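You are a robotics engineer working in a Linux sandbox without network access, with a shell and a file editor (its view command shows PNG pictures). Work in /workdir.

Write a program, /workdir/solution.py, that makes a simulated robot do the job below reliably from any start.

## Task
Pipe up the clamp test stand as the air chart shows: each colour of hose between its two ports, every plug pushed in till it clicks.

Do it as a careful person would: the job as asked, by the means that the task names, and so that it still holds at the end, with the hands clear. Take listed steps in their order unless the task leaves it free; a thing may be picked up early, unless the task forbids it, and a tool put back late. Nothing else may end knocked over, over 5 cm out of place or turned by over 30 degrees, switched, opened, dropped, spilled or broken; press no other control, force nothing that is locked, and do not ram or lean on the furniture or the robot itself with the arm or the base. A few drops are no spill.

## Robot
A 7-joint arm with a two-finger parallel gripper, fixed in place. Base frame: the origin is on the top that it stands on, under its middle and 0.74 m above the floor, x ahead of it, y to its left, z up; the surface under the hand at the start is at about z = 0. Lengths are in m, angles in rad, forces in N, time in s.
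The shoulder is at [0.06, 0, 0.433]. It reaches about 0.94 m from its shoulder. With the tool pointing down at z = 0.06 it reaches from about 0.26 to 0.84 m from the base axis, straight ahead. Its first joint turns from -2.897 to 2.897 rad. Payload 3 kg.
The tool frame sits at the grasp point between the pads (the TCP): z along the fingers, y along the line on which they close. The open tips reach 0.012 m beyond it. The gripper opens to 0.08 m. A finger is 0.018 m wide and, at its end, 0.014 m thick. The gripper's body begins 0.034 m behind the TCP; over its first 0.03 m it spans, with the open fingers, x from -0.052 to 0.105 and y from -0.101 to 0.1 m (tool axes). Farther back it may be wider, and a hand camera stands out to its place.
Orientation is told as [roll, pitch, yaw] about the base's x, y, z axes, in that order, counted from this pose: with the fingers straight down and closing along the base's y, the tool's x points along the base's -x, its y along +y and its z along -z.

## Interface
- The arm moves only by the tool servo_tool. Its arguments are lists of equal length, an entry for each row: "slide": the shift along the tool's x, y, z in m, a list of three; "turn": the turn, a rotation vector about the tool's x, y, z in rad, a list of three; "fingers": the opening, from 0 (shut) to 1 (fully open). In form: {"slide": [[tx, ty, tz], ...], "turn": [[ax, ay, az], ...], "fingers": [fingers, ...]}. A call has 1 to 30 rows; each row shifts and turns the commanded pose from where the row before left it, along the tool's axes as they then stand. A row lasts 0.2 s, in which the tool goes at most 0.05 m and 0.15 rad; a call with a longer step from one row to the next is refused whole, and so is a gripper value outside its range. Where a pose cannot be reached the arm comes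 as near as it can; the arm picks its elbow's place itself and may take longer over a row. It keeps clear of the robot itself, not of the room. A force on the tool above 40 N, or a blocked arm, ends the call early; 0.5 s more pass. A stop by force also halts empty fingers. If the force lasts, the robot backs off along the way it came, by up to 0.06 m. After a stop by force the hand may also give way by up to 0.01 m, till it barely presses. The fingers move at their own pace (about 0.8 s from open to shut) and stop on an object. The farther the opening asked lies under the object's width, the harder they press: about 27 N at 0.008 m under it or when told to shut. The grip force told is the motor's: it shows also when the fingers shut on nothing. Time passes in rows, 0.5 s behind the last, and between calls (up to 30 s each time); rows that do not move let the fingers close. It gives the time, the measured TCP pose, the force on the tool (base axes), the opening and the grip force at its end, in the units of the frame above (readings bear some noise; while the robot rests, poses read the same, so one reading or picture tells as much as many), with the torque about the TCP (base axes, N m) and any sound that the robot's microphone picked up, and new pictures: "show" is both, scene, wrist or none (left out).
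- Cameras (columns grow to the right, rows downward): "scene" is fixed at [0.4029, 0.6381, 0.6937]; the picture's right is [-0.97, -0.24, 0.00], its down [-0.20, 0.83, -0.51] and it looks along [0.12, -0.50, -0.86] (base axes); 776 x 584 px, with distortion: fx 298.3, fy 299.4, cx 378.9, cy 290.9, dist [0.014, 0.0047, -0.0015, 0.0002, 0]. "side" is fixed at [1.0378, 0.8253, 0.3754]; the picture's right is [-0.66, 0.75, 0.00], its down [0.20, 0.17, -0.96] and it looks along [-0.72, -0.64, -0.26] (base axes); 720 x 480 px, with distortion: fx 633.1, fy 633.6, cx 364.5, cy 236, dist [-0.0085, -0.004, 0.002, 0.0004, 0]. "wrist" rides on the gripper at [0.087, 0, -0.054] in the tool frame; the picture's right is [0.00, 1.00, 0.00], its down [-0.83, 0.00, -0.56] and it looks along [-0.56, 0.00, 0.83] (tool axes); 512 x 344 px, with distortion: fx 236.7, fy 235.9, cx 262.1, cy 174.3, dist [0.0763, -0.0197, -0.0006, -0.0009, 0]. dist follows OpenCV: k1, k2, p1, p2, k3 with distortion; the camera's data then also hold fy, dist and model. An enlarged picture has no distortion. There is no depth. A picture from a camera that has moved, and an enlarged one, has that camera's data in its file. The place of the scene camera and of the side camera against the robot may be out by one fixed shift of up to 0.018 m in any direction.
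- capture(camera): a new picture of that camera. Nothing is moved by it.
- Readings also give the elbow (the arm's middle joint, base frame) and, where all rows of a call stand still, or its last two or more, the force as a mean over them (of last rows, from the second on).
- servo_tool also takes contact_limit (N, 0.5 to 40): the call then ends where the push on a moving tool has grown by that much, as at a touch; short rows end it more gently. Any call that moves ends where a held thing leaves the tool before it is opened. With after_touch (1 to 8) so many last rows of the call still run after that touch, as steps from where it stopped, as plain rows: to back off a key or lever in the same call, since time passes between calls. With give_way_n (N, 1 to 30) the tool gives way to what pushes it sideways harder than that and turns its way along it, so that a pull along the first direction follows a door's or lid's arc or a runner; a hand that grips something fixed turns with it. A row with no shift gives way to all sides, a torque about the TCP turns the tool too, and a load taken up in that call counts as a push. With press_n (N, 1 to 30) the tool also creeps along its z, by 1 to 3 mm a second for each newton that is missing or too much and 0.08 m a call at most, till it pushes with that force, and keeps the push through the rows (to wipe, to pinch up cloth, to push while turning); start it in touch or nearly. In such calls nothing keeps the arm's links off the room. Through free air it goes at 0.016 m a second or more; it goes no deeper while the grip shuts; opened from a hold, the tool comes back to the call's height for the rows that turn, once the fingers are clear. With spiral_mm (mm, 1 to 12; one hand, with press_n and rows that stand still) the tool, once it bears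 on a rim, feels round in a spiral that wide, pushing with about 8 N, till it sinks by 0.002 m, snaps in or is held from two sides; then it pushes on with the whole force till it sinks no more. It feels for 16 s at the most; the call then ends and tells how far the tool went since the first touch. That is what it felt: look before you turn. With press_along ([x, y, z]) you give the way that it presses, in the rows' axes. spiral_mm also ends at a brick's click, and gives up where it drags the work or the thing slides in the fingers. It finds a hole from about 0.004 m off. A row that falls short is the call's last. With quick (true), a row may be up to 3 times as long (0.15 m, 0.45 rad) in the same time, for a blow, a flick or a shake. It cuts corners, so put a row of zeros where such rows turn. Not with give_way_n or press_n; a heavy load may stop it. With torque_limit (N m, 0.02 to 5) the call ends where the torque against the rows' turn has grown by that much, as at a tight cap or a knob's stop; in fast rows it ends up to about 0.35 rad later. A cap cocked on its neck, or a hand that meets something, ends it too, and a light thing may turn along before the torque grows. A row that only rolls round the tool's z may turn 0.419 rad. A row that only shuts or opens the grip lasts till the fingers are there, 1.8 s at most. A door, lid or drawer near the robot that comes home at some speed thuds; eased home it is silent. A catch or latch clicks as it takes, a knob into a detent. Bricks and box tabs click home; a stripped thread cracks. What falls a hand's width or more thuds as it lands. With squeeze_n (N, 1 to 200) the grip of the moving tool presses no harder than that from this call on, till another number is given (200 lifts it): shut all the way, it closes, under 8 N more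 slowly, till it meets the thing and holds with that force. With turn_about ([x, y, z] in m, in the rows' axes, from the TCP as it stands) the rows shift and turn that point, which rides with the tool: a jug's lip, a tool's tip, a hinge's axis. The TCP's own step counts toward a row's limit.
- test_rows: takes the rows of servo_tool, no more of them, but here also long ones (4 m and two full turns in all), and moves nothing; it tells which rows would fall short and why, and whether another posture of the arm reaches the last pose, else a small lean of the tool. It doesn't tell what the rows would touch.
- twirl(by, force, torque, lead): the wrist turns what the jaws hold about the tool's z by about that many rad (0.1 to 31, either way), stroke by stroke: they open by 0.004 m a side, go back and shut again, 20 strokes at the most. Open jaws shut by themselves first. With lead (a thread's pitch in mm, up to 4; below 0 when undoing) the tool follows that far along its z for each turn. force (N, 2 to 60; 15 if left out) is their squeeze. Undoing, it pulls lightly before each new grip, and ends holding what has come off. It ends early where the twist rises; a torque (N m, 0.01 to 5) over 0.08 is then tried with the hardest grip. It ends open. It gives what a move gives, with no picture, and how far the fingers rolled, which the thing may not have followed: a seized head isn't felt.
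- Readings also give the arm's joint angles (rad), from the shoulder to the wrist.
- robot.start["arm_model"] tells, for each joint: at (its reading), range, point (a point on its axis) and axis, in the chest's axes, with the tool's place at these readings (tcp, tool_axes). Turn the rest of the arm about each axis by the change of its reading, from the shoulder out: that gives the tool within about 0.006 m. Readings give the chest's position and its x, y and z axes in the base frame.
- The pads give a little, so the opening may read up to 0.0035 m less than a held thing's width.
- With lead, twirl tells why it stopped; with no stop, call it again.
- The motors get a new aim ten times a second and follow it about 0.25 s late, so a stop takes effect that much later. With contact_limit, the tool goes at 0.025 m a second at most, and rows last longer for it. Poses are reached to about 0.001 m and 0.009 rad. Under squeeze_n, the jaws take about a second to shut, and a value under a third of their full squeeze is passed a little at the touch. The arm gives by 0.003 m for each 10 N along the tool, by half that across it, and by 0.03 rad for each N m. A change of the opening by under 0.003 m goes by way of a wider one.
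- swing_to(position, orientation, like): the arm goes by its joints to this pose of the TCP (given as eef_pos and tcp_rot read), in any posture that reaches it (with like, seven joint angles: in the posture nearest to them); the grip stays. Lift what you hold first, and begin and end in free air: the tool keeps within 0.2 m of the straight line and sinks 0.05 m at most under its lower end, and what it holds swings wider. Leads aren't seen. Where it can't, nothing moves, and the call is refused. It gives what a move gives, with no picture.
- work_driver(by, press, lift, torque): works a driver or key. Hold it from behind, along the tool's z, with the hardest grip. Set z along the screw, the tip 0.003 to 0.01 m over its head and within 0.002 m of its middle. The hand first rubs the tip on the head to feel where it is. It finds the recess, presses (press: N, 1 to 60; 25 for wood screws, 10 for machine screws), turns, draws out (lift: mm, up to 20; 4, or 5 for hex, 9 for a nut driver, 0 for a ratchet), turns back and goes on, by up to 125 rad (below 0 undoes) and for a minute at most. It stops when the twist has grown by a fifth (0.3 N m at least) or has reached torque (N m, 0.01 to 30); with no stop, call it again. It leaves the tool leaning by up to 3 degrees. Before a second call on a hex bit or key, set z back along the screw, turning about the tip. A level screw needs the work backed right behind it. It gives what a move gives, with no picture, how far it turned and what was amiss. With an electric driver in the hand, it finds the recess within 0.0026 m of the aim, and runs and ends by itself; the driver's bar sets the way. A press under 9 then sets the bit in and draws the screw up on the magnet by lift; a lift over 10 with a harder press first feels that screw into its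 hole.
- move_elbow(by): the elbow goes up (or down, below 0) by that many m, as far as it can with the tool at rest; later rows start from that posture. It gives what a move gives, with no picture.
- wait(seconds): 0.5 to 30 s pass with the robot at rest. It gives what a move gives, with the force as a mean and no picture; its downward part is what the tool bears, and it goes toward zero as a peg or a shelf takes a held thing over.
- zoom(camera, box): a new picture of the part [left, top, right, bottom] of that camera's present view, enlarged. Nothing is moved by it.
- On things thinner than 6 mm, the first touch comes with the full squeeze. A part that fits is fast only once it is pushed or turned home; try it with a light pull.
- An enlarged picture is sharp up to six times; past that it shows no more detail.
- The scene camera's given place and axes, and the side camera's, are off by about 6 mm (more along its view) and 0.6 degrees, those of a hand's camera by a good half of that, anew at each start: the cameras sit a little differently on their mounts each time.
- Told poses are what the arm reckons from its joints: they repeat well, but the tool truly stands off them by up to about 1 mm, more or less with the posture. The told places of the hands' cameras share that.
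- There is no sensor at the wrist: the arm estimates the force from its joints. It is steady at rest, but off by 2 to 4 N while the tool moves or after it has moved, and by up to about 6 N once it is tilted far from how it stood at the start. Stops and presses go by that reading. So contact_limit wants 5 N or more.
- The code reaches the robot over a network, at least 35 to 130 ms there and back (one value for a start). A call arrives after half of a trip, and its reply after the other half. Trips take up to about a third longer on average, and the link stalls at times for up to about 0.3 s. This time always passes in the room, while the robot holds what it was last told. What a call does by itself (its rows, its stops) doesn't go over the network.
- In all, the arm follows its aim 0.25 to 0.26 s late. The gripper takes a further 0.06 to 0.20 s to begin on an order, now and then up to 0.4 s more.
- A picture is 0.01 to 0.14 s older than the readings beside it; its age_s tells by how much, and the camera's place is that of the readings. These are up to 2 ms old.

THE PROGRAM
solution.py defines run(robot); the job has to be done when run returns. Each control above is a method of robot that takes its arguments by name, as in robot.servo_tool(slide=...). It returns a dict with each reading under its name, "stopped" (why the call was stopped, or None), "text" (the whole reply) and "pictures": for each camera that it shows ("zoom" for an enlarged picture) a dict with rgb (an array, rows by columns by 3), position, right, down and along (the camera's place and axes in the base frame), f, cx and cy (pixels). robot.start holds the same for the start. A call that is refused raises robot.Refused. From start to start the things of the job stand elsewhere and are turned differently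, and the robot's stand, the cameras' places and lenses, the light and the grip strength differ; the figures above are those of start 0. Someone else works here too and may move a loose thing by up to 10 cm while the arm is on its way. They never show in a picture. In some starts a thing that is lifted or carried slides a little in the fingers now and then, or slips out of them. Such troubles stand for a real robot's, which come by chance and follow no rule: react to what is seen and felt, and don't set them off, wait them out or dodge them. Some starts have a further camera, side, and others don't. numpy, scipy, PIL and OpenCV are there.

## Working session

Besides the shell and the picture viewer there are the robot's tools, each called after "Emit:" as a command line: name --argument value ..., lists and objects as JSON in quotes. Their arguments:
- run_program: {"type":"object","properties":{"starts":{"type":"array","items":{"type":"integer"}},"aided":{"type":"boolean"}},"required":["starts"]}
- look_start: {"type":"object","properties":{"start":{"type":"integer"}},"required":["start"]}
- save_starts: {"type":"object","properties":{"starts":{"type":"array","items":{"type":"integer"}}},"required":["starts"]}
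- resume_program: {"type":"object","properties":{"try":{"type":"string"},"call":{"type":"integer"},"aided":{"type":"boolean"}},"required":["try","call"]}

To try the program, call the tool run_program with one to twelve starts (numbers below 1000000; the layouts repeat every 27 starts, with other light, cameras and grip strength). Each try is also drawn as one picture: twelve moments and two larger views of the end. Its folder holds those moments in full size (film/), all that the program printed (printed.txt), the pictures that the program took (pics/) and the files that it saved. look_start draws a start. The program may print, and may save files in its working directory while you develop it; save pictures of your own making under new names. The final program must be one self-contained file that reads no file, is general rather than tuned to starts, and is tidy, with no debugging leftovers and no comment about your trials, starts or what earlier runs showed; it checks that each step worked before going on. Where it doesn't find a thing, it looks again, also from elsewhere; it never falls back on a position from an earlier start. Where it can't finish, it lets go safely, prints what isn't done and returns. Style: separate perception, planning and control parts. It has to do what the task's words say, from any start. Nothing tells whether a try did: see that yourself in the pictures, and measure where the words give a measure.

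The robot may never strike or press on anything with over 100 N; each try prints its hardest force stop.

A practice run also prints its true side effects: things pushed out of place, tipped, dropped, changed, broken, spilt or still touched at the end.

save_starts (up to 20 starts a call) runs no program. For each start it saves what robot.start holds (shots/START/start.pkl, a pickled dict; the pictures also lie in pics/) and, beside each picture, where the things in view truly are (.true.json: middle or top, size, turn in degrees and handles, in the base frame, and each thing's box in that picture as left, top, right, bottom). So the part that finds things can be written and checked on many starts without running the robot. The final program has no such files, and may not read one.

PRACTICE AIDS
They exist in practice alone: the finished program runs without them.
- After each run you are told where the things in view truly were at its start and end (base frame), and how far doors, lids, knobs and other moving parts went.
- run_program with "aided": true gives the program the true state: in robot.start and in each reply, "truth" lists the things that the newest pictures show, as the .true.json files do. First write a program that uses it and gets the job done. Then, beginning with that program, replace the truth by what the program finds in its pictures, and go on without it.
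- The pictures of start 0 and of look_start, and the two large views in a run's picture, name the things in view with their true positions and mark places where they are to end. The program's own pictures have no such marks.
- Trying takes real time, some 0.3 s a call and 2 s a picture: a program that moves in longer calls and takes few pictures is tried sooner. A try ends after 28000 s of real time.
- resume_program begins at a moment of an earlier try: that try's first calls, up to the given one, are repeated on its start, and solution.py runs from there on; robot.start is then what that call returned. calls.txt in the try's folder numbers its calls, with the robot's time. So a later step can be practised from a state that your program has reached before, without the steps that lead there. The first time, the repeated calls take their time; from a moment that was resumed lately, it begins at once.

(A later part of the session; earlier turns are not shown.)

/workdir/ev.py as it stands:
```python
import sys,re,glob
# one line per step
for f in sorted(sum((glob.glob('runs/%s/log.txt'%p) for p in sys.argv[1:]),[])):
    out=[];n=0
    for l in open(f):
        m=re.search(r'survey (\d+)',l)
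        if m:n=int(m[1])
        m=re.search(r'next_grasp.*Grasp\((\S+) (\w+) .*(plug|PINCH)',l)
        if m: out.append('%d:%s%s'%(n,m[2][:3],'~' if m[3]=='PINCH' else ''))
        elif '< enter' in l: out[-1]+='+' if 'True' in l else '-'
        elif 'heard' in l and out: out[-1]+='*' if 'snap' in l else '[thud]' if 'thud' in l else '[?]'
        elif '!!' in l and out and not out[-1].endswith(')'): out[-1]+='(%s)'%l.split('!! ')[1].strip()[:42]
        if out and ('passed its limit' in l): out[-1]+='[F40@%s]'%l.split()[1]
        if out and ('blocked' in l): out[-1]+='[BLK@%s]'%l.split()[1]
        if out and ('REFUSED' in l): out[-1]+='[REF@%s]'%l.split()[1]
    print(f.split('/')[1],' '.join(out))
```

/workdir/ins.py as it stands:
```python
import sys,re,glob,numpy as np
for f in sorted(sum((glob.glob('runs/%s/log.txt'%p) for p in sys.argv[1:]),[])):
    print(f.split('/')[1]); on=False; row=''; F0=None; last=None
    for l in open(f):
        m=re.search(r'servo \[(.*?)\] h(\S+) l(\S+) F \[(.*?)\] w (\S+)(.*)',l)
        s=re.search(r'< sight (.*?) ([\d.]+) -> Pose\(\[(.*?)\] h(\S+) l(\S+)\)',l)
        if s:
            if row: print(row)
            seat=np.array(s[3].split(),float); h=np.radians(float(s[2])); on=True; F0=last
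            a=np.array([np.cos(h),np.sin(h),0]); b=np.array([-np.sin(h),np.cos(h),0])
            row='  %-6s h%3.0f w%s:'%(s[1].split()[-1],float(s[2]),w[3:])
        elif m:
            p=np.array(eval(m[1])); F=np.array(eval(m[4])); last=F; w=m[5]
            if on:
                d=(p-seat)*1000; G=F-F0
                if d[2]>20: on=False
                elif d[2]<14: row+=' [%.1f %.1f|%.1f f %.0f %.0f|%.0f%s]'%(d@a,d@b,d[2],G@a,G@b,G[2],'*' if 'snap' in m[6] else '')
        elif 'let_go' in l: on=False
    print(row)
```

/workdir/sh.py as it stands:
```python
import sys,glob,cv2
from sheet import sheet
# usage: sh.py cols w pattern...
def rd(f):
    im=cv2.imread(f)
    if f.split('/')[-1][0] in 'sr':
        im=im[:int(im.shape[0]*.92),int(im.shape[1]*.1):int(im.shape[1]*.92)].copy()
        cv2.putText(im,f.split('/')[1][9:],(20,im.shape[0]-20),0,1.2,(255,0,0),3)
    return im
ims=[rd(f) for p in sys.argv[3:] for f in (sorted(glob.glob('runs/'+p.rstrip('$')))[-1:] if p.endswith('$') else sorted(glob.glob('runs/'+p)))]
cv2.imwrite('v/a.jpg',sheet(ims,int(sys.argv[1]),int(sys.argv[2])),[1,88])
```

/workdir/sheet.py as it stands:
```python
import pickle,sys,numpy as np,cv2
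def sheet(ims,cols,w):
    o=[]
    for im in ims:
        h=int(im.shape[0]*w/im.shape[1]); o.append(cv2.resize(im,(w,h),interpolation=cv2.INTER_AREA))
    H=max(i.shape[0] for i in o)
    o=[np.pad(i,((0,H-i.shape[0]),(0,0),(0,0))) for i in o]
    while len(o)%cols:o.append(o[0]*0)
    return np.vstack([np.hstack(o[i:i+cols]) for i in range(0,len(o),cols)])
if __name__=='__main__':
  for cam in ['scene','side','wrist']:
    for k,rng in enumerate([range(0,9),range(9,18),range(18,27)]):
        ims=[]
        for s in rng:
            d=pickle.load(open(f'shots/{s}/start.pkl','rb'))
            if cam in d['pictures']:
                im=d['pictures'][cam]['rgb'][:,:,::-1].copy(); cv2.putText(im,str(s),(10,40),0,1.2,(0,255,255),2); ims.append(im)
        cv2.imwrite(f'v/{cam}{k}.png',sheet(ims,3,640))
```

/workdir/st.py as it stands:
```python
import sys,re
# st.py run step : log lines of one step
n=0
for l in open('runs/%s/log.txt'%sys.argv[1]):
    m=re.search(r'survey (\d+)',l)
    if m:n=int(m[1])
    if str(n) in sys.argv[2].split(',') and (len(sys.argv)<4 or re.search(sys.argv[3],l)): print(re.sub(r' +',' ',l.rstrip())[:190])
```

Emit:
run_program --starts '[121,132,133,110,112,113,115,116,119,127,134,117]'

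```text
start 121: the program ran to its end; ended at 1723 s after 1070 calls; force stops 0; side effects: none; picture: runs/024_start121/film.png
truly, at the start (base frame, m): green air hose middle [0.4, 0.413, 0.004]; green air plug middle [0.621, 0.406, 0.007], turned -91.0 degrees; green air plug middle [0.18, 0.413, 0.007], turned -91.0 degrees; black air hose middle [0.501, 0.389, 0.004]; black air plug middle [0.719, 0.364, 0.007], turned -98.0 degrees; black air plug middle [0.281, 0.389, 0.007], turned -86.0 degrees; red air hose middle [0.246, 0.305, 0.004]; red air plug middle [0.466, 0.321, 0.007], turned -86.0 degrees; red air plug middle [0.025, 0.296, 0.007], turned -87.0 degrees; yellow air hose middle [0.502, 0.305, 0.004]; yellow air plug middle [0.722, 0.318, 0.007], turned -86.0 degrees; yellow air plug middle [0.282, 0.285, 0.007], turned -85.0 degrees; blue air hose middle [0.283, 0.254, 0.004]; blue air plug middle [0.503, 0.261, 0.007], turned -89.0 degrees; blue air plug middle [0.062, 0.252, 0.007], turned -89.0 degrees; air chart middle [0.434, -0.099, 0.133], turned -174.0 degrees
truly, at the end (base frame, m): green air hose middle [0.292, 0.159, 0.083]; green air plug middle [0.277, 0.116, 0.08], turned -92.0 degrees; green air plug middle [0.388, 0.177, 0.068], turned 27.0 degrees; black air hose middle [0.583, 0.141, 0.088]; black air plug middle [0.662, 0.091, 0.08], turned 34.0 degrees; black air plug middle [0.43, 0.177, 0.068], turned 142.0 degrees; red air hose middle [0.547, 0.13, 0.131]; red air plug middle [0.642, 0.183, 0.068], turned 9.0 degrees; red air plug middle [0.514, 0.177, 0.068], turned -156.0 degrees; yellow air hose middle [0.246, 0.161, 0.076]; yellow air plug middle [0.188, 0.116, 0.08], turned -73.0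 degrees; yellow air plug middle [0.346, 0.177, 0.068], turned 12.0 degrees; blue air hose middle [0.464, 0.126, 0.102]; blue air plug middle [0.472, 0.177, 0.068], turned 151.0 degrees; blue air plug middle [0.573, 0.091, 0.08], turned 145.0 degrees
With the blue hose: the plug did not go into valve GRIP.
With the red hose: the plug has turned too far in the fingers.
All ten plugs have clicked in.

start 132: the program ran to its end; ended at 1003 s after 693 calls; force stops 0; side effects: none; picture: runs/024_start132/film.png
truly, at the start (base frame, m): green air hose middle [0.29, 0.295, 0.004]; green air plug middle [0.51, 0.314, 0.007], turned -86.0 degrees; green air plug middle [0.072, 0.264, 0.007], turned -81.0 degrees; black air hose middle [0.49, 0.326, 0.004]; black air plug middle [0.711, 0.341, 0.007], turned -86.0 degrees; black air plug middle [0.271, 0.305, 0.007], turned -85.0 degrees; red air hose middle [0.464, 0.266, 0.004]; red air plug middle [0.67, 0.322, 0.007], turned -55.0 degrees; red air plug middle [0.245, 0.26, 0.007], turned -88.0 degrees; yellow air hose middle [0.533, 0.262, 0.004]; yellow air plug middle [0.752, 0.263, 0.007], turned -94.0 degrees; yellow air plug middle [0.315, 0.242, 0.007], turned -91.0 degrees; blue air hose middle [0.355, 0.212, 0.004]; blue air plug middle [0.575, 0.21, 0.007], turned -91.0 degrees; blue air plug middle [0.134, 0.22, 0.007], turned -92.0 degrees
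truly, at the end (base frame, m): green air hose middle [0.374, 0.068, 0.095]; green air plug middle [0.327, 0.066, 0.08], turned -48.0 degrees; green air plug middle [0.438, 0.127, 0.068], turned 60.0 degrees; black air hose middle [0.634, 0.099, 0.091]; black air plug middle [0.712, 0.041, 0.08], turned 34.0 degrees; black air plug middle [0.48, 0.127, 0.068], turned -151.0 degrees; red air hose middle [0.668, 0.117, 0.083]; red air plug middle [0.564, 0.127, 0.068], turned -100.0 degrees; red air plug middle [0.692, 0.133, 0.068], turned 144.0 degrees; yellow air hose middle [0.302, 0.083, 0.081]; yellow air plug middle [0.238, 0.066, 0.08], turned -85.0 degrees; yellow air plug middle [0.396, 0.127, 0.068], turned -5.0 degrees; blue air hose middle [0.516, 0.044, 0.139]; blue air plug middle [0.623, 0.041, 0.08], turned -34.0 degrees; blue air plug middle [0.522, 0.127, 0.068], turned 140.0 degrees
All ten plugs have clicked in.

start 133: the program ran to its end; ended at 1109 s after 728 calls; force stops 0; side effects: none; picture: runs/024_start133/film.png
truly, at the start (base frame, m): green air hose middle [0.381, 0.403, 0.004]; green air plug middle [0.602, 0.411, 0.007], turned -88.0 degrees; green air plug middle [0.161, 0.39, 0.007], turned -87.0 degrees; black air hose middle [0.564, 0.341, 0.003]; black air plug middle [0.784, 0.343, 0.007], turned -88.0 degrees; black air plug middle [0.344, 0.337, 0.007], turned -87.0 degrees; red air hose middle [0.33, 0.315, 0.004]; red air plug middle [0.549, 0.306, 0.007], turned -82.0 degrees; red air plug middle [0.111, 0.337, 0.007], turned -94.0 degrees; yellow air hose middle [0.542, 0.343, 0.004]; yellow air plug middle [0.756, 0.392, 0.007], turned -79.0 degrees; yellow air plug middle [0.329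, 0.287, 0.007], turned -82.0 degrees; blue air hose middle [0.409, 0.272, 0.004]; blue air plug middle [0.629, 0.255, 0.007], turned -95.0 degrees; blue air plug middle [0.19, 0.294, 0.007], turned -96.0 degrees; air chart middle [0.464, -0.077, 0.133], turned -177.0 degrees
truly, at the end (base frame, m): green air hose middle [0.363, 0.143, 0.095]; green air plug middle [0.327, 0.116, 0.08], turned -53.0 degrees; green air plug middle [0.438, 0.177, 0.068], turned 28.0 degrees; black air hose middle [0.627, 0.127, 0.093]; black air plug middle [0.48, 0.177, 0.068], turned -131.0 degrees; black air plug middle [0.712, 0.091, 0.08], turned -87.0 degrees; red air hose middle [0.677, 0.18, 0.084]; red air plug middle [0.692, 0.183, 0.068], turned 73.0 degrees; red air plug middle [0.564, 0.177, 0.068], turned 24.0 degrees; yellow air hose middle [0.305, 0.096, 0.071]; yellow air plug middle [0.238, 0.116, 0.08], turned -92.0 degrees; yellow air plug middle [0.396, 0.177, 0.068], turned 129.0 degrees; blue air hose middle [0.572, 0.077, 0.081]; blue air plug middle [0.522, 0.177, 0.068], turned 134.0 degrees; blue air plug middle [0.623, 0.091, 0.08], turned 168.0 degrees
All ten plugs have clicked in.

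start 110: the program ran to its end; ended at 970 s after 674 calls; force stops 0; side effects: none; picture: runs/024_start110/film.png
truly, at the start (base frame, m): green air hose middle [0.288, 0.309, 0.004]; green air plug middle [0.508, 0.331, 0.007], turned -83.0 degrees; green air plug middle [0.07, 0.278, 0.007], turned -84.0 degrees; black air hose middle [0.602, 0.298, 0.004]; black air plug middle [0.822, 0.311, 0.007], turned -88.0 degrees; black air plug middle [0.382, 0.297, 0.007], turned -92.0 degrees; red air hose middle [0.477, 0.275, 0.004]; red air plug middle [0.697, 0.277, 0.007], turned -93.0 degrees; red air plug middle [0.257, 0.26, 0.007], turned -83.0 degrees; yellow air hose middle [0.544, 0.255, 0.004]; yellow air plug middle [0.765, 0.261, 0.007], turned -88.0 degrees; yellow air plug middle [0.324, 0.244, 0.007], turned -88.0 degrees; blue air hose middle [0.417, 0.21, 0.004]; blue air plug middle [0.638, 0.211, 0.007], turned -90.0 degrees; blue air plug middle [0.197, 0.215, 0.007], turned -91.0 degrees
truly, at the end (base frame, m): green air hose middle [0.334, 0.094, 0.093]; green air plug middle [0.327, 0.066, 0.08], turned -65.0 degrees; green air plug middle [0.438, 0.127, 0.068], turned 27.0 degrees; black air hose middle [0.631, 0.099, 0.095]; black air plug middle [0.712, 0.041, 0.08], turned 93.0 degrees; black air plug middle [0.48, 0.127, 0.068], turned 144.0 degrees; red air hose middle [0.677, 0.119, 0.084]; red air plug middle [0.564, 0.127, 0.068], turned -132.0 degrees; red air plug middle [0.692, 0.133, 0.068], turned -155.0 degrees; yellow air hose middle [0.27, 0.084, 0.089]; yellow air plug middle [0.396, 0.127, 0.068], turned 103.0 degrees; yellow air plug middle [0.238, 0.066, 0.08], turned 153.0 degrees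; blue air hose middle [0.522, 0.034, 0.128]; blue air plug middle [0.522, 0.127, 0.068], turned 76.0 degrees; blue air plug middle [0.623, 0.041, 0.08], turned 85.0 degrees
All ten plugs have clicked in.

start 112: the program ran to its end; ended at 974 s after 700 calls; force stops 0; side effects: none; picture: runs/024_start112/film.png
truly, at the start (base frame, m): green air hose middle [0.262, 0.34, 0.004]; green air plug middle [0.479, 0.378, 0.007], turned -80.0 degrees; green air plug middle [0.046, 0.296, 0.007], turned -79.0 degrees; black air hose middle [0.458, 0.277, 0.004]; black air plug middle [0.678, 0.263, 0.007], turned -93.0 degrees; black air plug middle [0.238, 0.283, 0.007], turned -89.0 degrees; red air hose middle [0.358, 0.312, 0.004]; red air plug middle [0.573, 0.358, 0.007], turned -73.0 degrees; red air plug middle [0.139, 0.291, 0.007], turned -87.0 degrees; yellow air hose middle [0.617, 0.303, 0.005]; yellow air plug middle [0.833, 0.34, 0.007], turned -86.0 degrees; yellow air plug middle [0.406, 0.24, 0.007], turned -70.0 degrees; blue air hose middle [0.38, 0.255, 0.004]; blue air plug middle [0.601, 0.255, 0.007], turned -90.0 degrees; blue air plug middle [0.159, 0.255, 0.007], turned -91.0 degrees
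truly, at the end (base frame, m): green air hose middle [0.341, 0.125, 0.09]; green air plug middle [0.327, 0.116, 0.082], turned -35.0 degrees; green air plug middle [0.438, 0.177, 0.068], turned 21.0 degrees; black air hose middle [0.631, 0.14, 0.088]; black air plug middle [0.712, 0.091, 0.08], turned 34.0 degrees; black air plug middle [0.48, 0.177, 0.068], turned 140.0 degrees; red air hose middle [0.655, 0.249, 0.122]; red air plug middle [0.692, 0.183, 0.069], turned 109.0 degrees; red air plug middle [0.564, 0.177, 0.068], turned -17.0 degrees; yellow air hose middle [0.311, 0.127, 0.083]; yellow air plug middle [0.238, 0.116, 0.08], turned -28.0 degrees; yellow air plug middle [0.396, 0.177, 0.068], turned 9.0 degrees; blue air hose middle [0.528, 0.081, 0.127]; blue air plug middle [0.522, 0.177, 0.068], turned 83.0 degrees; blue air plug middle [0.623, 0.091, 0.08], turned 84.0 degrees
With the yellow hose: the plug is not properly in the fingers.
All ten plugs have clicked in.

start 113: the program ran to its end; ended at 1031 s after 722 calls; force stops 0; side effects: none; picture: runs/024_start113/film.png
truly, at the start (base frame, m): green air hose middle [0.377, 0.394, 0.004]; green air plug middle [0.597, 0.406, 0.007], turned -86.0 degrees; green air plug middle [0.157, 0.376, 0.007], turned -86.0 degrees; black air hose middle [0.593, 0.369, 0.004]; black air plug middle [0.813, 0.385, 0.007], turned -85.0 degrees; black air plug middle [0.373, 0.346, 0.007], turned -85.0 degrees; red air hose middle [0.365, 0.303, 0.004]; red air plug middle [0.585, 0.314, 0.007], turned -87.0 degrees; red air plug middle [0.144, 0.297, 0.007], turned -88.0 degrees; yellow air hose middle [0.597, 0.279, 0.004]; yellow air plug middle [0.816, 0.261,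 0.007], turned -94.0 degrees; yellow air plug middle [0.376, 0.292, 0.007], turned -94.0 degrees; blue air hose middle [0.396, 0.252, 0.004]; blue air plug middle [0.616, 0.256, 0.007], turned -89.0 degrees; blue air plug middle [0.175, 0.253, 0.007], turned -90.0 degrees; air chart middle [0.457, -0.069, 0.133], turned 178.0 degrees
truly, at the end (base frame, m): green air hose middle [0.333, 0.122, 0.09]; green air plug middle [0.327, 0.116, 0.08], turned -61.0 degrees; green air plug middle [0.438, 0.177, 0.068], turned 0.0 degrees; black air hose middle [0.631, 0.134, 0.096]; black air plug middle [0.48, 0.177, 0.068], turned -101.0 degrees; black air plug middle [0.712, 0.091, 0.08], turned -87.0 degrees; red air hose middle [0.671, 0.177, 0.083]; red air plug middle [0.564, 0.177, 0.068], turned -156.0 degrees; red air plug middle [0.692, 0.183, 0.068], turned -124.0 degrees; yellow air hose middle [0.28, 0.147, 0.067]; yellow air plug middle [0.238, 0.116, 0.08], turned -89.0 degrees; yellow air plug middle [0.396, 0.177, 0.068], turned -47.0 degrees; blue air hose middle [0.524, 0.087, 0.134]; blue air plug middle [0.522, 0.177, 0.068], turned 84.0 degrees; blue air plug middle [0.623, 0.091, 0.08], turned 57.0 degrees
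All ten plugs have clicked in.

start 115: the program ran to its end; ended at 1288 s after 840 calls; force stops 0; side effects: none; picture: runs/024_start115/film.png
truly, at the start (base frame, m): green air hose middle [0.412, 0.324, 0.004]; green air plug middle [0.633, 0.317, 0.007], turned -90.0 degrees; green air plug middle [0.192, 0.325, 0.007], turned -91.0 degrees; black air hose middle [0.583, 0.298, 0.004]; black air plug middle [0.804, 0.299, 0.007], turned -89.0 degrees; black air plug middle [0.363, 0.296, 0.007], turned -91.0 degrees; red air hose middle [0.329, 0.261, 0.004]; red air plug middle [0.549, 0.266, 0.007], turned -89.0 degrees; red air plug middle [0.108, 0.261, 0.007], turned -90.0 degrees; yellow air hose middle [0.48, 0.308, 0.005]; yellow air plug middle [0.695, 0.351, 0.007], turned -80.0 degrees; yellow air plug middle [0.269, 0.246, 0.007], turned -80.0 degrees; blue air hose middle [0.389, 0.224, 0.004]; blue air plug middle [0.609, 0.208, 0.007], turned -95.0 degrees; blue air plug middle [0.169, 0.248, 0.007], turned -97.0 degrees; air chart middle [0.498, -0.105, 0.133], turned -179.0 degrees
truly, at the end (base frame, m): green air hose middle [0.331, 0.097, 0.089]; green air plug middle [0.438, 0.127, 0.068], turned 75.0 degrees; green air plug middle [0.327, 0.066, 0.08], turned 175.0 degrees; black air hose middle [0.631, 0.088, 0.087]; black air plug middle [0.712, 0.041, 0.08], turned 33.0 degrees; black air plug middle [0.48, 0.127, 0.068], turned 140.0 degrees; red air hose middle [0.661, 0.196, 0.109]; red air plug middle [0.692, 0.133, 0.068], turned 87.0 degrees; red air plug middle [0.564, 0.127, 0.068], turned -21.0 degrees; yellow air hose middle [0.272, 0.108, 0.077]; yellow air plug middle [0.238, 0.066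, 0.08], turned -90.0 degrees; yellow air plug middle [0.396, 0.127, 0.068], turned -123.0 degrees; blue air hose middle [0.525, 0.03, 0.12]; blue air plug middle [0.522, 0.127, 0.068], turned 72.0 degrees; blue air plug middle [0.623, 0.041, 0.08], turned 87.0 degrees
With the yellow hose: the plug is not properly in the fingers.
With the green hose: there is no room to take the plug.
All ten plugs have clicked in.

start 116: the simulator could not run this start; take another

start 119: the simulator could not run this start; take another

start 127: the program ran to its end; ended at 1340 s after 873 calls; force stops 1, the hardest at 40 N; side effects: none; picture: runs/024_start127/film.png
truly, at the start (base frame, m): green air hose middle [0.354, 0.313, 0.004]; green air plug middle [0.574, 0.299, 0.007], turned -93.0 degrees; green air plug middle [0.134, 0.32, 0.007], turned -92.0 degrees; black air hose middle [0.498, 0.236, 0.003]; black air plug middle [0.715, 0.255, 0.007], turned -91.0 degrees; black air plug middle [0.286, 0.181, 0.007], turned -81.0 degrees; red air hose middle [0.395, 0.233, 0.004]; red air plug middle [0.612, 0.207, 0.007], turned -89.0 degrees; red air plug middle [0.18, 0.236, 0.007], turned -75.0 degrees; yellow air hose middle [0.585, 0.189, 0.004]; yellow air plug middle [0.805, 0.191, 0.007], turned -89.0 degrees; yellow air plug middle [0.364, 0.182, 0.007], turned -88.0 degrees; blue air hose middle [0.396, 0.158, 0.004]; blue air plug middle [0.616, 0.156, 0.007], turned -91.0 degrees; blue air plug middle [0.175, 0.165, 0.007], turned -92.0 degrees
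truly, at the end (base frame, m): green air hose middle [0.341, 0.034, 0.092]; green air plug middle [0.327, 0.016, 0.08], turned -64.0 degrees; green air plug middle [0.438, 0.077, 0.068], turned 28.0 degrees; black air hose middle [0.635, 0.046, 0.088]; black air plug middle [0.712, -0.009, 0.08], turned 33.0 degrees; black air plug middle [0.48, 0.077, 0.068], turned -164.0 degrees; red air hose middle [0.668, 0.066, 0.085]; red air plug middle [0.564, 0.077, 0.068], turned -97.0 degrees; red air plug middle [0.692, 0.083, 0.068], turned 116.0 degrees; yellow air hose middle [0.302, 0.028, 0.085]; yellow air plug middle [0.396, 0.077, 0.068], turned 110.0 degrees; yellow air plug middle [0.238, 0.016, 0.08], turned 151.0 degrees; blue air hose middle [0.523, -0.013, 0.138]; blue air plug middle [0.522, 0.077, 0.068], turned 23.0 degrees; blue air plug middle [0.623, -0.009, 0.08], turned 88.0 degrees
With the red hose: the plug did not go into regulator AIR.
All ten plugs have clicked in.

start 134: the program ran to its end; ended at 1198 s after 757 calls; force stops 0; side effects: none; picture: runs/024_start134/film.png
truly, at the start (base frame, m): green air hose middle [0.486, 0.392, 0.004]; green air plug middle [0.704, 0.368, 0.007], turned -88.0 degrees; green air plug middle [0.267, 0.41, 0.007], turned -95.0 degrees; black air hose middle [0.502, 0.378, 0.004]; black air plug middle [0.718, 0.41, 0.007], turned -89.0 degrees; black air plug middle [0.284, 0.344, 0.007], turned -85.0 degrees; red air hose middle [0.508, 0.265, 0.007]; red air plug middle [0.723, 0.308, 0.007], turned -86.0 degrees; red air plug middle [0.306, 0.18, 0.017], turned -58.0 degrees; yellow air hose middle [0.624, 0.295, 0.004]; yellow air plug middle [0.844, 0.291,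 0.007], turned -91.0 degrees; yellow air plug middle [0.403, 0.296, 0.007], turned -90.0 degrees; blue air hose middle [0.408, 0.271, 0.004]; blue air plug middle [0.628, 0.254, 0.007], turned -94.0 degrees; blue air plug middle [0.188, 0.292, 0.007], turned -93.0 degrees; air chart middle [0.392, -0.084, 0.133], turned 177.0 degrees
truly, at the end (base frame, m): green air hose middle [0.336, 0.119, 0.089]; green air plug middle [0.327, 0.116, 0.08], turned -48.0 degrees; green air plug middle [0.438, 0.177, 0.068], turned -29.0 degrees; black air hose middle [0.63, 0.136, 0.081]; black air plug middle [0.712, 0.091, 0.08], turned 33.0 degrees; black air plug middle [0.48, 0.177, 0.068], turned 174.0 degrees; red air hose middle [0.638, 0.159, 0.084]; red air plug middle [0.692, 0.183, 0.068], turned 134.0 degrees; red air plug middle [0.564, 0.177, 0.068], turned -36.0 degrees; yellow air hose middle [0.266, 0.143, 0.081]; yellow air plug middle [0.396, 0.177, 0.068], turned 37.0 degrees; yellow air plug middle [0.238, 0.116, 0.08], turned 151.0 degrees; blue air hose middle [0.52, 0.091, 0.137]; blue air plug middle [0.522, 0.177, 0.068], turned 24.0 degrees; blue air plug middle [0.623, 0.091, 0.08], turned 87.0 degrees
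All ten plugs have clicked in.

start 117: the program ran to its end; ended at 1103 s after 729 calls; force stops 0; side effects: none; picture: runs/024_start117/film.png
truly, at the start (base frame, m): green air hose middle [0.285, 0.316, 0.004]; green air plug middle [0.505, 0.331, 0.007], turned -86.0 degrees; green air plug middle [0.065, 0.295, 0.007], turned -85.0 degrees; black air hose middle [0.586, 0.318, 0.004]; black air plug middle [0.805, 0.338, 0.007], turned -84.0 degrees; black air plug middle [0.367, 0.292, 0.007], turned -84.0 degrees; red air hose middle [0.421, 0.25, 0.004]; red air plug middle [0.632, 0.255, 0.007], turned -66.0 degrees; red air plug middle [0.208, 0.245, 0.007], turned -69.0 degrees; yellow air hose middle [0.493, 0.261, 0.004]; yellow air plug middle [0.713, 0.279, 0.007], turned -89.0 degrees; yellow air plug middle [0.275, 0.231, 0.007], turned -82.0 degrees; blue air hose middle [0.38, 0.202, 0.004]; blue air plug middle [0.601, 0.205, 0.007], turned -90.0 degrees; blue air plug middle [0.159, 0.205, 0.007], turned -90.0 degrees
truly, at the end (base frame, m): green air hose middle [0.328, 0.077, 0.091]; green air plug middle [0.327, 0.066, 0.08], turned -87.0 degrees; green air plug middle [0.438, 0.127, 0.068], turned -31.0 degrees; black air hose middle [0.631, 0.09, 0.086]; black air plug middle [0.712, 0.041, 0.08], turned 33.0 degrees; black air plug middle [0.48, 0.127, 0.068], turned 148.0 degrees; red air hose middle [0.671, 0.123, 0.089]; red air plug middle [0.564, 0.127, 0.068], turned -158.0 degrees; red air plug middle [0.692, 0.133, 0.068], turned -126.0 degrees; yellow air hose middle [0.283, 0.111, 0.077]; yellow air plug middle [0.396, 0.127, 0.068], turned 52.0 degrees; yellow air plug middle [0.238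, 0.066, 0.08], turned 92.0 degrees; blue air hose middle [0.548, 0.02, 0.101]; blue air plug middle [0.623, 0.041, 0.08], turned -3.0 degrees; blue air plug middle [0.522, 0.127, 0.068], turned -104.0 degrees
All ten plugs have clicked in.
```

```bash
cd /workdir; python ev.py '024*'; python ins.py 024_start112 024_start121 024_start127; for s in 024_start116 024_start119 021_start13 021_start24; do echo $s; ls runs/$s | grep -v '^[fsr][0-9]' | tr '\n' ' '; ls -l --time-style=full-iso runs/$s/log.txt; du -sh runs/$s; tail -4 runs/$s/log.txt | cut -c1-170; done; ls -l --time-style=full-iso runs/024*/log.txt runs/024*/f001.jpg | awk '{print $7,$9}'; df -h /workdir /tmp; du -sh runs; free -g
```

```text
024_start110 1:bla+* 2:bla+* 3:blu+* 4:blu+* 5:red+* 6:red+* 7:yel+* 8:yel+* 9:gre+* 10:gre+*
024_start112 1:yel+* 2:yel(take_plug the plug is not properly in the ) 3:yel+* 4:gre+* 5:gre+* 6:bla+* 7:bla+* 8:blu+* 9:blu+* 10:red+* 11:red+*
024_start113 1:bla+* 2:bla+* 3:blu+* 4:blu+* 5:red+* 6:red+* 7:yel~ 8:yel+* 9:yel~ 10:yel+* 11:gre+* 12:gre+*
024_start115 1:yel+* 2:yel~ 3:yel++(sight the plug is not properly in the fing) 4:yel+* 5:gre+* 6:gre(take_plug there is no room to take the plu) 7:gre~ 8:gre+* 9:bla+* 10:bla+* 11:blu+* 12:blu+* 13:red+* 14:red+*
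024_start116 1:bla+* 2:bla---+* 3:blu
024_start117 1:yel+* 2:yel~ 3:yel+* 4:bla+* 5:bla+* 6:gre+* 7:gre+* 8:blu~ 9:blu+* 10:blu+* 11:red+* 12:red+*
024_start119 1:bla+* 2:bla+* 3:blu
024_start121 1:bla+* 2:bla+* 3:yel+* 4:yel~ 5:yel+* 6:gre+* 7:gre~ 8:gre+* 9:blu~ 10:blu+* 11:blu-----(plug_in the plug did not go into valve GRI) 12:blu~ 13:blu~ 14:blu~ 15:blu~ 16:blu+* 17:red(plug_in the plug has turned too far in the) 18:red+* 19:red~ 20:red+*
024_start127 1:bla+* 2:bla+* 3:blu+* 4:blu+* 5:red~ 6:red++-+[F40@c407]-(plug_in the plug did not go into regulator) 7:red+* 8:red+* 9:yel~ 10:yel+* 11:yel~ 12:yel+* 13:gre+* 14:gre+*
024_start132 1:bla+* 2:bla+* 3:yel+* 4:yel+* 5:gre+* 6:gre+* 7:blu~ 8:blu+* 9:blu+* 10:red+* 11:red+*
024_start133 1:yel+* 2:yel+* 3:bla+* 4:bla+* 5:gre+* 6:gre~ 7:gre+* 8:blu+* 9:blu+* 10:red~ 11:red+* 12:red+*
024_start134 1:bla+* 2:bla+* 3:blu+* 4:blu+* 5:yel~ 6:yel+* 7:yel+* 8:gre+* 9:gre+* 10:red~ 11:red+* 12:red~ 13:red+*
024_start112
  DOWN   h392 w147: [0.3 -0.3|7.9 f -1 -1|3] [0.3 -0.2|0.3 f -0 -2|10*] [0.3 -0.2|-1.0 f -1 -1|15] [0.3 -0.2|-1.0 f 0 -2|2]
  DROP   h128 w15: [0.1 0.4|7.3 f -1 1|3] [0.0 0.4|0.2 f -1 2|9*] [0.2 0.4|-0.3 f -2 2|15] [0.2 0.4|-0.3 f -1 0|1]
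  UP     h416 w132: [-0.2 0.3|8.1 f -4 2|5] [0.2 0.4|0.6 f -4 2|10] [-0.0 0.2|-1.1 f -6 4|10*] [0.6 0.3|-1.6 f -4 3|22] [0.7 0.5|0.3 f -1 -1|-10]
  LIFT   h 80 w15: [-0.3 0.0|7.7 f -1 1|3] [-0.0 0.2|1.9 f -2 1|13] [-0.3 0.0|-1.3 f -3 -1|10*] [-0.2 -0.0|-2.0 f -3 0|12] [-0.2 0.1|-2.0 f -1 -2|1]
  OPEN   h152 w147: [-0.3 -0.4|8.7 f 1 -0|4] [-0.5 -0.1|3.3 f 2 1|11] [-0.4 -0.2|0.1 f 1 2|9*] [-0.4 -0.2|-0.4 f 2 3|12] [-0.3 -0.1|-0.4 f 0 -0|0]
  FREE   h 80 w147: [0.2 -0.1|7.5 f -1 0|3] [0.2 -0.2|0.1 f -3 3|10] [0.2 -0.4|-2.2 f -1 4|9*] [0.2 -0.4|-2.3 f -2 4|14] [0.2 -0.4|-2.3 f -0 2|4]
  CLOSE  h388 w147: [0.4 0.3|8.3 f 1 1|4] [1.4 -0.1|3.5 f -2 3|13] [1.7 0.0|2.0 f -2 2|16] [1.4 -0.3|0.1 f -3 3|16*] [1.4 -0.4|-1.0 f -4 3|20] [1.2 -0.3|-1.1 f -3 1|4]
  GRIP   h 84 w15: [-0.0 0.1|8.0 f -0 1|5] [-0.1 -0.1|0.7 f 0 2|11*] [-0.2 -0.2|-0.2 f 0 2|14] [-0.3 -0.2|-0.2 f 1 -0|5]
  AIR    h144 w143: [0.1 -0.2|8.5 f 1 2|5] [-0.8 0.1|2.0 f 1 2|11] [-0.7 0.1|-0.1 f 2 3|10*] [-0.6 -0.1|-0.8 f 1 3|12] [-0.6 0.1|-0.8 f -0 0|1]
  SUPPLY h404 w147: [0.1 0.5|7.3 f 0 1|4] [0.3 0.4|0.3 f -3 2|10*] [0.3 0.3|-0.4 f -4 3|13] [0.2 0.2|-0.3 f 0 1|2]
024_start121
  OPEN   h152 w147: [0.5 -0.2|8.5 f 2 1|7] [0.4 0.1|0.9 f 3 -0|11*] [0.4 -0.0|-0.4 f 3 1|12] [0.3 0.1|-0.5 f 4 3|17] [0.3 0.1|-0.5 f 2 0|6]
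  FREE   h140 w146: [-0.1 -0.6|7.5 f -0 0|3] [0.0 -0.4|0.4 f -1 3|9*] [-0.2 -0.4|-0.5 f 0 3|12] [-0.1 -0.3|-0.6 f -0 1|2]
  DOWN   h392 w142: [-0.2 -0.3|8.3 f -2 -0|5] [0.3 -0.4|0.8 f -1 1|8] [0.3 -0.6|-0.7 f -1 -2|11*] [0.5 -0.5|-0.9 f -1 1|21] [0.6 -0.4|-1.0 f -2 1|-0]
  DROP   h464 w131: [0.7 -0.1|7.8 f -1 2|4] [0.7 0.0|0.4 f -3 2|8*] [0.8 -0.1|-0.6 f -3 4|15] [0.8 0.0|-0.6 f -3 0|1]
  UP     h416 w13: [0.2 -0.2|7.2 f -0 -2|4] [0.2 -0.2|0.4 f -1 1|13*] [0.2 -0.3|0.3 f -3 1|21] [0.1 -0.4|0.3 f -1 0|5]
  LIFT   h448 w146: [0.0 -0.1|8.4 f -2 2|4] [0.4 -0.4|0.8 f -5 2|10] [0.5 -0.4|-0.8 f -5 4|12*] [0.5 -0.5|-0.9 f -5 4|19] [0.5 -0.5|-0.9 f -4 1|3]
  CLOSE  h388 w147: [0.2 0.1|7.4 f 2 1|4] [0.4 -0.0|1.1 f -1 -0|11*] [0.7 0.1|0.1 f -0 0|12] [0.7 0.1|0.1 f 0 -0|4]
  GRIP   h 80 w146:
  GRIP   h 80 w146: [2.4 -0.3|12.9 f 1 -1|3]
  GRIP   h 80 w146: [-3.6 0.8|10.7 f -3 0|1]
  GRIP   h 80 w146: [4.8 -1.3|13.0 f 2 -1|3]
  GRIP   h 80 w146: [-4.1 0.9|12.1 f 0 2|2]
  GRIP   h 84 w142: [0.3 -0.1|8.5 f -2 1|3] [0.7 -0.0|1.2 f -2 1|9*] [0.9 -0.1|0.0 f -3 2|10] [1.0 0.0|-0.1 f -1 -1|-2]
  AIR    h400 w126: [-171.4 346.3|-58.5 f -1 1|0]
  AIR    h400 w13: [0.9 -0.1|7.9 f -1 -0|3] [0.9 -0.1|2.1 f -1 -0|9] [0.9 -0.1|-0.3 f -5 1|10*] [0.8 -0.0|-0.3 f -4 1|15] [0.7 -0.1|-0.3 f -1 -1|0]
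  SUPPLY h 84 w147: [-0.2 0.1|8.1 f 0 -1|3] [-0.1 -0.3|-0.1 f -0 2|8*] [0.1 -0.2|-0.8 f -1 2|11] [0.1 -0.2|-0.8 f 0 1|4]
024_start127
  OPEN   h152 w148: [0.0 -0.2|7.4 f 1 2|4] [-0.8 -0.2|1.4 f 0 2|10*] [-0.7 -0.2|-0.2 f -2 2|9] [-0.6 -0.2|-0.2 f -1 3|12] [-0.6 -0.2|-0.2 f -1 1|3]
  FREE   h136 w148: [0.6 0.5|8.8 f 1 1|4] [0.1 0.4|0.3 f 0 2|7*] [-0.1 0.6|-0.5 f -3 2|12] [-0.1 0.6|-0.6 f -3 -0|-0]
  CLOSE  h388 w148: [-0.1 0.2|8.4 f -2 1|6] [0.9 -0.2|1.2 f -3 3|12] [1.2 -0.4|-0.2 f -3 3|12*] [1.2 -0.5|-0.3 f -5 3|17] [1.2 -0.5|-0.3 f -4 2|5]
  GRIP   h 84 w151: [0.6 0.4|7.7 f 0 -1|5] [-0.1 -0.4|1.0 f 0 1|10] [-0.1 -0.2|-1.0 f 1 1|11*] [0.1 -0.3|-1.6 f 1 2|14] [0.2 -0.3|-1.7 f 1 -0|2]
  AIR    h116 w148: [0.5 -0.3|8.6 f -2 -2|3] [0.4 -0.5|3.1 f -0 0|12] [0.1 -0.6|2.5 f 0 0|16] [0.7 -0.4|-0.9 f -0 0|15] [0.2 -0.4|-2.1 f 0 1|15] [0.4 -0.2|-5.0 f -1 3|14] [0.4 -0.2|-5.0 f 2 3|17] [0.4 -0.3|-5.0 f -0 0|4]
  AIR    h116 w148: [1.8 -0.2|7.9 f -2 -2|6] [1.8 -0.6|2.5 f -0 4|14] [1.9 -0.6|1.8 f -0 5|18] [2.0 -0.7|1.6 f 0 7|22] [2.1 -0.3|1.2 f 0 8|26] [2.1 -0.3|1.1 f -1 2|3]
  AIR    h116 w148: [-1.0 -0.9|12.0 f 2 1|-2]
  AIR    h116 w148: [2.0 0.6|8.2 f -1 1|5] [1.9 0.7|3.5 f -2 6|13] [1.7 0.6|1.8 f -1 6|16] [1.8 0.8|1.7 f 1 9|20] [3.0 1.0|0.3 f 1 1|-0] [3.2 0.9|0.0 f 5 11|29] [3.2 0.9|0.0 f 3 -1|-1]
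  AIR    h116 w148: [-4.2 -0.4|12.4 f 2 1|1]
  AIR    h148 w13: [0.4 -0.1|8.6 f -1 -1|3] [0.3 -0.1|1.4 f 2 1|9] [0.2 0.0|-0.2 f 1 1|10*] [0.2 0.0|-0.3 f 2 2|14] [0.2 0.1|-0.3 f -0 -1|4]
  SUPPLY h 84 w148: [0.5 -0.1|7.3 f -1 1|2] [0.5 0.1|0.7 f -0 1|9*] [0.6 0.1|-0.4 f 0 1|13] [0.5 -0.0|-0.4 f -1 0|5]
  DOWN   h392 w148: [0.5 0.3|8.2 f -2 -1|7] [0.6 0.1|0.3 f 0 -0|12*] [0.7 0.2|-0.5 f -0 -0|17] [0.8 0.2|-0.5 f 1 -1|4]
  DROP   h112 w148: [0.3 0.3|8.0 f -3 2|5] [0.3 0.2|0.0 f -1 2|11*] [0.2 0.2|-1.1 f -1 2|11] [0.2 -0.1|-1.4 f 0 1|16] [0.3 -0.1|-1.5 f -3 -1|2]
  UP     h416 w148: [0.2 0.0|8.1 f -3 2|5] [0.4 0.3|-0.4 f -3 2|9*] [0.5 0.3|-0.9 f -4 3|16] [0.6 0.4|-0.9 f -4 2|5]
  LIFT   h 88 w148: [0.7 0.4|8.0 f 2 3|7] [0.2 0.1|-0.4 f 0 5|12*] [0.2 0.1|-0.9 f 0 5|15] [0.1 0.1|-0.8 f 1 3|6]
024_start116
log.txt pics printed.txt solution.py -rw-r--r-- 1 agent agent 18292 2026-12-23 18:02:06.484043785 +0000 runs/024_start116/log.txt
47M	runs/024_start116
 236.4 c218     servo [0.4938, 0.3866, 0.4523] h179 l0 F [-0.9, -0.5, -1.1] w 0.0146   
 238.3 c219     servo [0.4943, 0.3865, 0.417] h179 l0 F [-1.3, 1.2, 0.4] w 0.0146   
 243.3 c220     servo [0.494, 0.3861, 0.3955] h179 l0 F [-1.4, 0.8, -0.3] w 0.0146   
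 248.7 c221     servo [0.5123, 0.3084, 0.3453] h179 l0 F [-1.1, 1.6, 0.0] w 0.0146   
024_start119
log.txt pics printed.txt solution.py -rw-r--r-- 1 agent agent 14089 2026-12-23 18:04:51.032036395 +0000 runs/024_start119/log.txt
37M	runs/024_start119
 223.8 c195     servo [0.1864, 0.2288, 0.0153] h177 l46 F [1.8, -1.7, 0.3] w 0.0259   
 225.3 c196     servo [0.1864, 0.2288, 0.0153] h177 l46 F [1.2, -2.2, 0.4] w 0.0148   
 227.3 c197     servo [0.1857, 0.2292, 0.0854] h177 l46 F [0.0, -1.0, -2.2] w 0.0148   
 227.3 c198 fit 14 plug_edges q0.85 Part([0.1779 0.2296 0.0768] [-0.998  0.06   0.024]) moved [-0.4126  0.1737  0.0467] tool [-0.6  0.1 12.5] ang 45.0 -0.2
021_start13
log.txt pics printed.txt solution.py -rw-r--r-- 1 agent agent 21449 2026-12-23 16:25:36.893715537 +0000 runs/021_start13/log.txt
45M	runs/021_start13
 325.0 c270     servo [0.3462, 0.3343, 0.3004] h256 l0 F [-1.0, -0.6, -1.0] w 0.022   
 326.6 c271     servo [0.3472, 0.3346, 0.3006] h256 l0 F [-1.1, -0.5, -0.8] w 0.0796   
 328.4 c272     swing [0.3595, 0.2671, 0.4376] h270 l22 F [-1.9, -0.1, -1.3] w 0.0796   
 329.1 c273     servo [0.3595, 0.2672, 0.4374] h270 l22 F [-1.8, 0.0, -1.3] w 0.0796   
021_start24
log.txt pics printed.txt solution.py -rw-r--r-- 1 agent agent 23044 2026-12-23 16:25:53.240303054 +0000 runs/021_start24/log.txt
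62M	runs/021_start24
 347.2 c303     swing [0.5002, 0.3135, 0.2393] h351 l46 F [0.5, -0.2, 0.3] w 0.0498   
 348.8 c304     swing [0.5006, 0.3136, 0.056] h366 l45 F [-0.3, 0.2, 1.4] w 0.0498   
 349.6 c305     servo [0.5007, 0.3134, 0.0561] h366 l45 F [-0.4, 0.4, 1.1] w 0.0498   
 349.6 c306 fit 25 plug_edges q0.81 Part([0.5091 0.3135 0.0068] [0.996 0.082 0.028]) moved [ 0.7133 -0.7775 -0.2202] tool [-28.7   0.8  40.9] ang 46.6 1.3
17:54:01.182647253 runs/024_start110/f001.jpg
18:31:29.787964597 runs/024_start110/log.txt
17:53:38.855970465 runs/024_start112/f001.jpg
18:32:03.843963067 runs/024_start112/log.txt
17:53:39.264335980 runs/024_start113/f001.jpg
18:34:43.611955892 runs/024_start113/log.txt
17:56:19.314596277 runs/024_start115/f001.jpg
18:41:26.315937807 runs/024_start115/log.txt
17:55:01.936433904 runs/024_start116/f001.jpg
18:02:06.484043785 runs/024_start116/log.txt
17:54:50.980063343 runs/024_start117/f001.jpg
18:35:08.007954796 runs/024_start117/log.txt
17:56:07.689492383 runs/024_start119/f001.jpg
18:04:51.032036395 runs/024_start119/log.txt
17:53:46.680066230 runs/024_start121/f001.jpg
18:51:18.307911221 runs/024_start121/log.txt
17:55:07.518440774 runs/024_start127/f001.jpg
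18:41:29.051937684 runs/024_start127/log.txt
17:56:11.966767681 runs/024_start132/f001.jpg
18:35:01.519955088 runs/024_start132/log.txt
17:54:46.279935195 runs/024_start133/f001.jpg
18:34:15.971957133 runs/024_start133/log.txt
17:56:04.337440023 runs/024_start134/f001.jpg
18:36:48.615950278 runs/024_start134/log.txt
Filesystem      Size  Used Avail Use% Mounted on
/dev/vda        252G   11G   71G  13% /
/dev/vda        252G   11G   71G  13% /
8.8G	runs
               total        used        free      shared  buff/cache   available
Mem:               3           0           2           0           0           3
Swap:              0           0           0
```

```bash
cd /workdir && python ins.py '024*' '021*' '020*' | python -c "
import sys,re
for l in sys.stdin:
    if l[0]!=' ': run=l.strip(); continue
    if '*' not in l: continue
    b=re.findall(r'\|(\S+) f \S+ \S+\|(-?\d+)',l)
    if float(b[-1][0])-float(b[-2][0])>0.35 or int(b[-1][1])<-2: print(run,l[:22],l[-100:].strip())
"
```

```text
021_start20   UP     h416 w129: [1 5] [1.6 0.3|2.3 f -3 2|16] [1.4 0.2|1.4 f -4 1|20] [1.5 0.1|0.8 f -5 1|24*] [1.5 0.1|1.7 f 1 -1|-2]
024_start112   UP     h416 w132: [- .2 0.4|0.6 f -4 2|10] [-0.0 0.2|-1.1 f -6 4|10*] [0.6 0.3|-1.6 f -4 3|22] [0.7 0.5|0.3 f -1 -1|-10]
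```

```bash
cd /workdir && python st.py 024_start121 11 | grep -vE ' fit ' | grep -A34 ' c601 ' | cut -c1-130; python st.py 024_start116 2 | grep -A30 -m1 '< sight' | grep -v ' fit ' | cut -c1-130;  python sh.py 3 500 '024_start121/f048.jpg' '024_start121/f051.jpg' '024_start121/f057.jpg' '024_start127/f029.jpg' '024_start127/f032.jpg' '024_start112/f020.jpg'
```

```text
 963.9 c601 swing [0.4736, 0.1874, 0.2] h80 l-45 F [0.8, -0.1, -0.7] w 0.0146
 965.2 c602 swing [0.4731, 0.1872, 0.1001] h80 l-45 F [2.1, -1.2, -0.6] w 0.0146
 966.2 c603 servo [0.473, 0.1874, 0.1003] h80 l-45 F [1.6, -1.2, 0.2] w 0.0146
 966.2 c604 < sight valve GRIP 80.000 -> Pose([0.474 0.1869 0.0769] h80 l-45.1)
 968.3 c605 servo [0.4742, 0.1876, 0.093] h80 l-45 F [0.7, -0.7, 0.7] w 0.0146
 969.9 c606 servo [0.4744, 0.1873, 0.0926] h80 l-45 F [2.8, -0.2, 1.9] w 0.0146 STOP stopped in row 4: the force on the tool chang
 969.9 c606 < enter . -> False
 971.4 c607 servo [0.4737, 0.1863, 0.1] h80 l-45 F [1.3, -1.0, -0.4] w 0.0146
 972.6 c608 servo [0.4738, 0.1863, 0.1001] h80 l-45 F [1.6, -0.6, -0.7] w 0.0146
 972.6 c609 < sight valve GRIP 80.000 -> Pose([0.4739 0.1868 0.0793] h80 l-45.2)
 974.8 c610 servo [0.4734, 0.1877, 0.095] h80 l-45 F [1.2, -1.0, 1.0] w 0.0146
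 976.8 c611 servo [0.4746, 0.1891, 0.0922] h80 l-45 F [3.1, -0.1, 2.5] w 0.0146 STOP stopped in row 6: the force on the tool chang
 976.8 c611 < enter . -> False
 978.2 c612 servo [0.4732, 0.1875, 0.1027] h80 l-45 F [0.7, 0.9, 0.4] w 0.0146
 979.2 c613 servo [0.4733, 0.1876, 0.1027] h80 l-45 F [1.0, 1.0, -0.1] w 0.0146
 979.2 c614 < sight valve GRIP 80.000 -> Pose([0.4744 0.187 0.0787] h80 l-45.3)
 981.6 c615 servo [0.4739, 0.1842, 0.0943] h80 l-45 F [1.0, -0.7, 0.0] w 0.0146
 983.7 c616 servo [0.473, 0.1836, 0.0894] h80 l-45 F [0.5, -1.5, 0.7] w 0.0146 STOP stopped in row 6: the force on the tool change
 983.7 c616 < enter . -> False
 985.3 c617 servo [0.4745, 0.1856, 0.1027] h80 l-45 F [1.7, -0.8, -1.4] w 0.0146
 986.5 c618 servo [0.4746, 0.1856, 0.1026] h80 l-45 F [1.6, -0.9, -1.1] w 0.0146
 986.5 c619 < sight valve GRIP 80.000 -> Pose([0.4732 0.1874 0.0769] h80 l-45.2)
 988.9 c620 servo [0.4738, 0.1914, 0.0929] h80 l-45 F [0.4, -0.3, 0.8] w 0.0146
 990.9 c621 servo [0.4753, 0.1919, 0.0899] h80 l-45 F [3.0, 0.6, 2.0] w 0.0146 STOP stopped in row 6: the force on the tool change
 990.9 c621 < enter . -> False
 992.4 c622 servo [0.4728, 0.1904, 0.1002] h80 l-45 F [1.9, -0.6, -0.1] w 0.0146
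 993.5 c623 servo [0.4729, 0.1904, 0.1] h80 l-45 F [2.3, -0.5, 0.3] w 0.0146
 993.5 c624 < sight valve GRIP 80.000 -> Pose([0.4746 0.1869 0.0777] h80 l-45.2)
 996.1 c625 servo [0.4733, 0.1827, 0.0929] h80 l-45 F [2.4, -0.9, 1.2] w 0.0146
 998.1 c626 servo [0.473, 0.183, 0.0898] h80 l-45 F [0.4, 0.3, 2.1] w 0.0146 STOP stopped in row 5: the force on the tool changed 
 998.1 c626 < enter . -> False
 999.7 c627 servo [0.4742, 0.1835, 0.1007] h80 l-45 F [1.4, -0.3, -0.5] w 0.0146
 999.7 c627 !! plug_in the plug did not go into valve GRIP
 999.7 c627 > set_down
 999.7 c627 < find_landing blue [0.5732 0.0915 0.1025] 0.290 [0.4301 0.1774 0. ] -> Grasp(2.6 blue Pose([0.507 0.3597 0.016 ] h104
 158.5 c150 < sight valve FREE 132.000 -> Pose([0.4751 0.1819 0.0775] h132 l-39.9)
 160.0 c151 servo [0.4753, 0.1816, 0.0939] h132 l-40 F [-1.7, 1.2, -0.7] w 0.0128
 161.6 c152 servo [0.4754, 0.1818, 0.0908] h132 l-40 F [0.5, 0.2, 0.7] w 0.0128 STOP stopped in row 5: the force on the tool chang
 161.6 c152 < enter . -> False
 162.7 c153 servo [0.4748, 0.1823, 0.1015] h132 l-40 F [-1.3, -0.8, -0.5] w 0.0128
 163.5 c154 servo [0.4747, 0.1822, 0.1014] h132 l-40 F [-1.5, -0.4, -0.4] w 0.0128
 163.5 c155 < sight valve FREE 132.000 -> Pose([0.4754 0.1821 0.0774] h132 l-39.9)
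 165.2 c156 servo [0.4743, 0.1839, 0.0936] h132 l-40 F [-1.3, 0.5, -0.2] w 0.0128
 166.7 c157 servo [0.4744, 0.184, 0.0896] h132 l-40 F [-2.0, 1.0, 0.8] w 0.0128 STOP stopped in row 5: the force on the tool chang
 166.7 c157 < enter . -> False
 167.8 c158 servo [0.4736, 0.1827, 0.1016] h132 l-40 F [-1.2, -0.7, -0.9] w 0.0128
 168.6 c159 servo [0.4736, 0.1827, 0.1015] h132 l-40 F [-1.1, -0.4, -0.8] w 0.0128
 168.6 c160 < sight valve FREE 132.000 -> Pose([0.4761 0.1828 0.0775] h132 l-40.0)
 170.3 c161 servo [0.4767, 0.1808, 0.0937] h132 l-40 F [-2.9, 0.8, 0.1] w 0.0128
 171.9 c162 servo [0.4769, 0.1807, 0.0906] h132 l-40 F [-0.7, -0.2, 1.8] w 0.0128 STOP stopped in row 5: the force on the tool cha
 171.9 c162 < enter . -> False
 173.1 c163 servo [0.4772, 0.1819, 0.1012] h132 l-40 F [-1.5, -1.1, -1.1] w 0.0128
 173.8 c164 servo [0.4771, 0.1821, 0.101] h132 l-40 F [-1.7, -0.9, -0.8] w 0.0128
 173.8 c165 < sight valve FREE 132.000 -> Pose([0.4751 0.1817 0.0778] h132 l-40.1)
 175.6 c166 servo [0.4729, 0.1847, 0.0936] h132 l-40 F [-2.9, 0.3, 1.3] w 0.0128
 177.3 c167 servo [0.4728, 0.1846, 0.0863] h132 l-40 F [-1.2, 0.2, 4.5] w 0.0128
 177.3 c167 < enter . -> True
```

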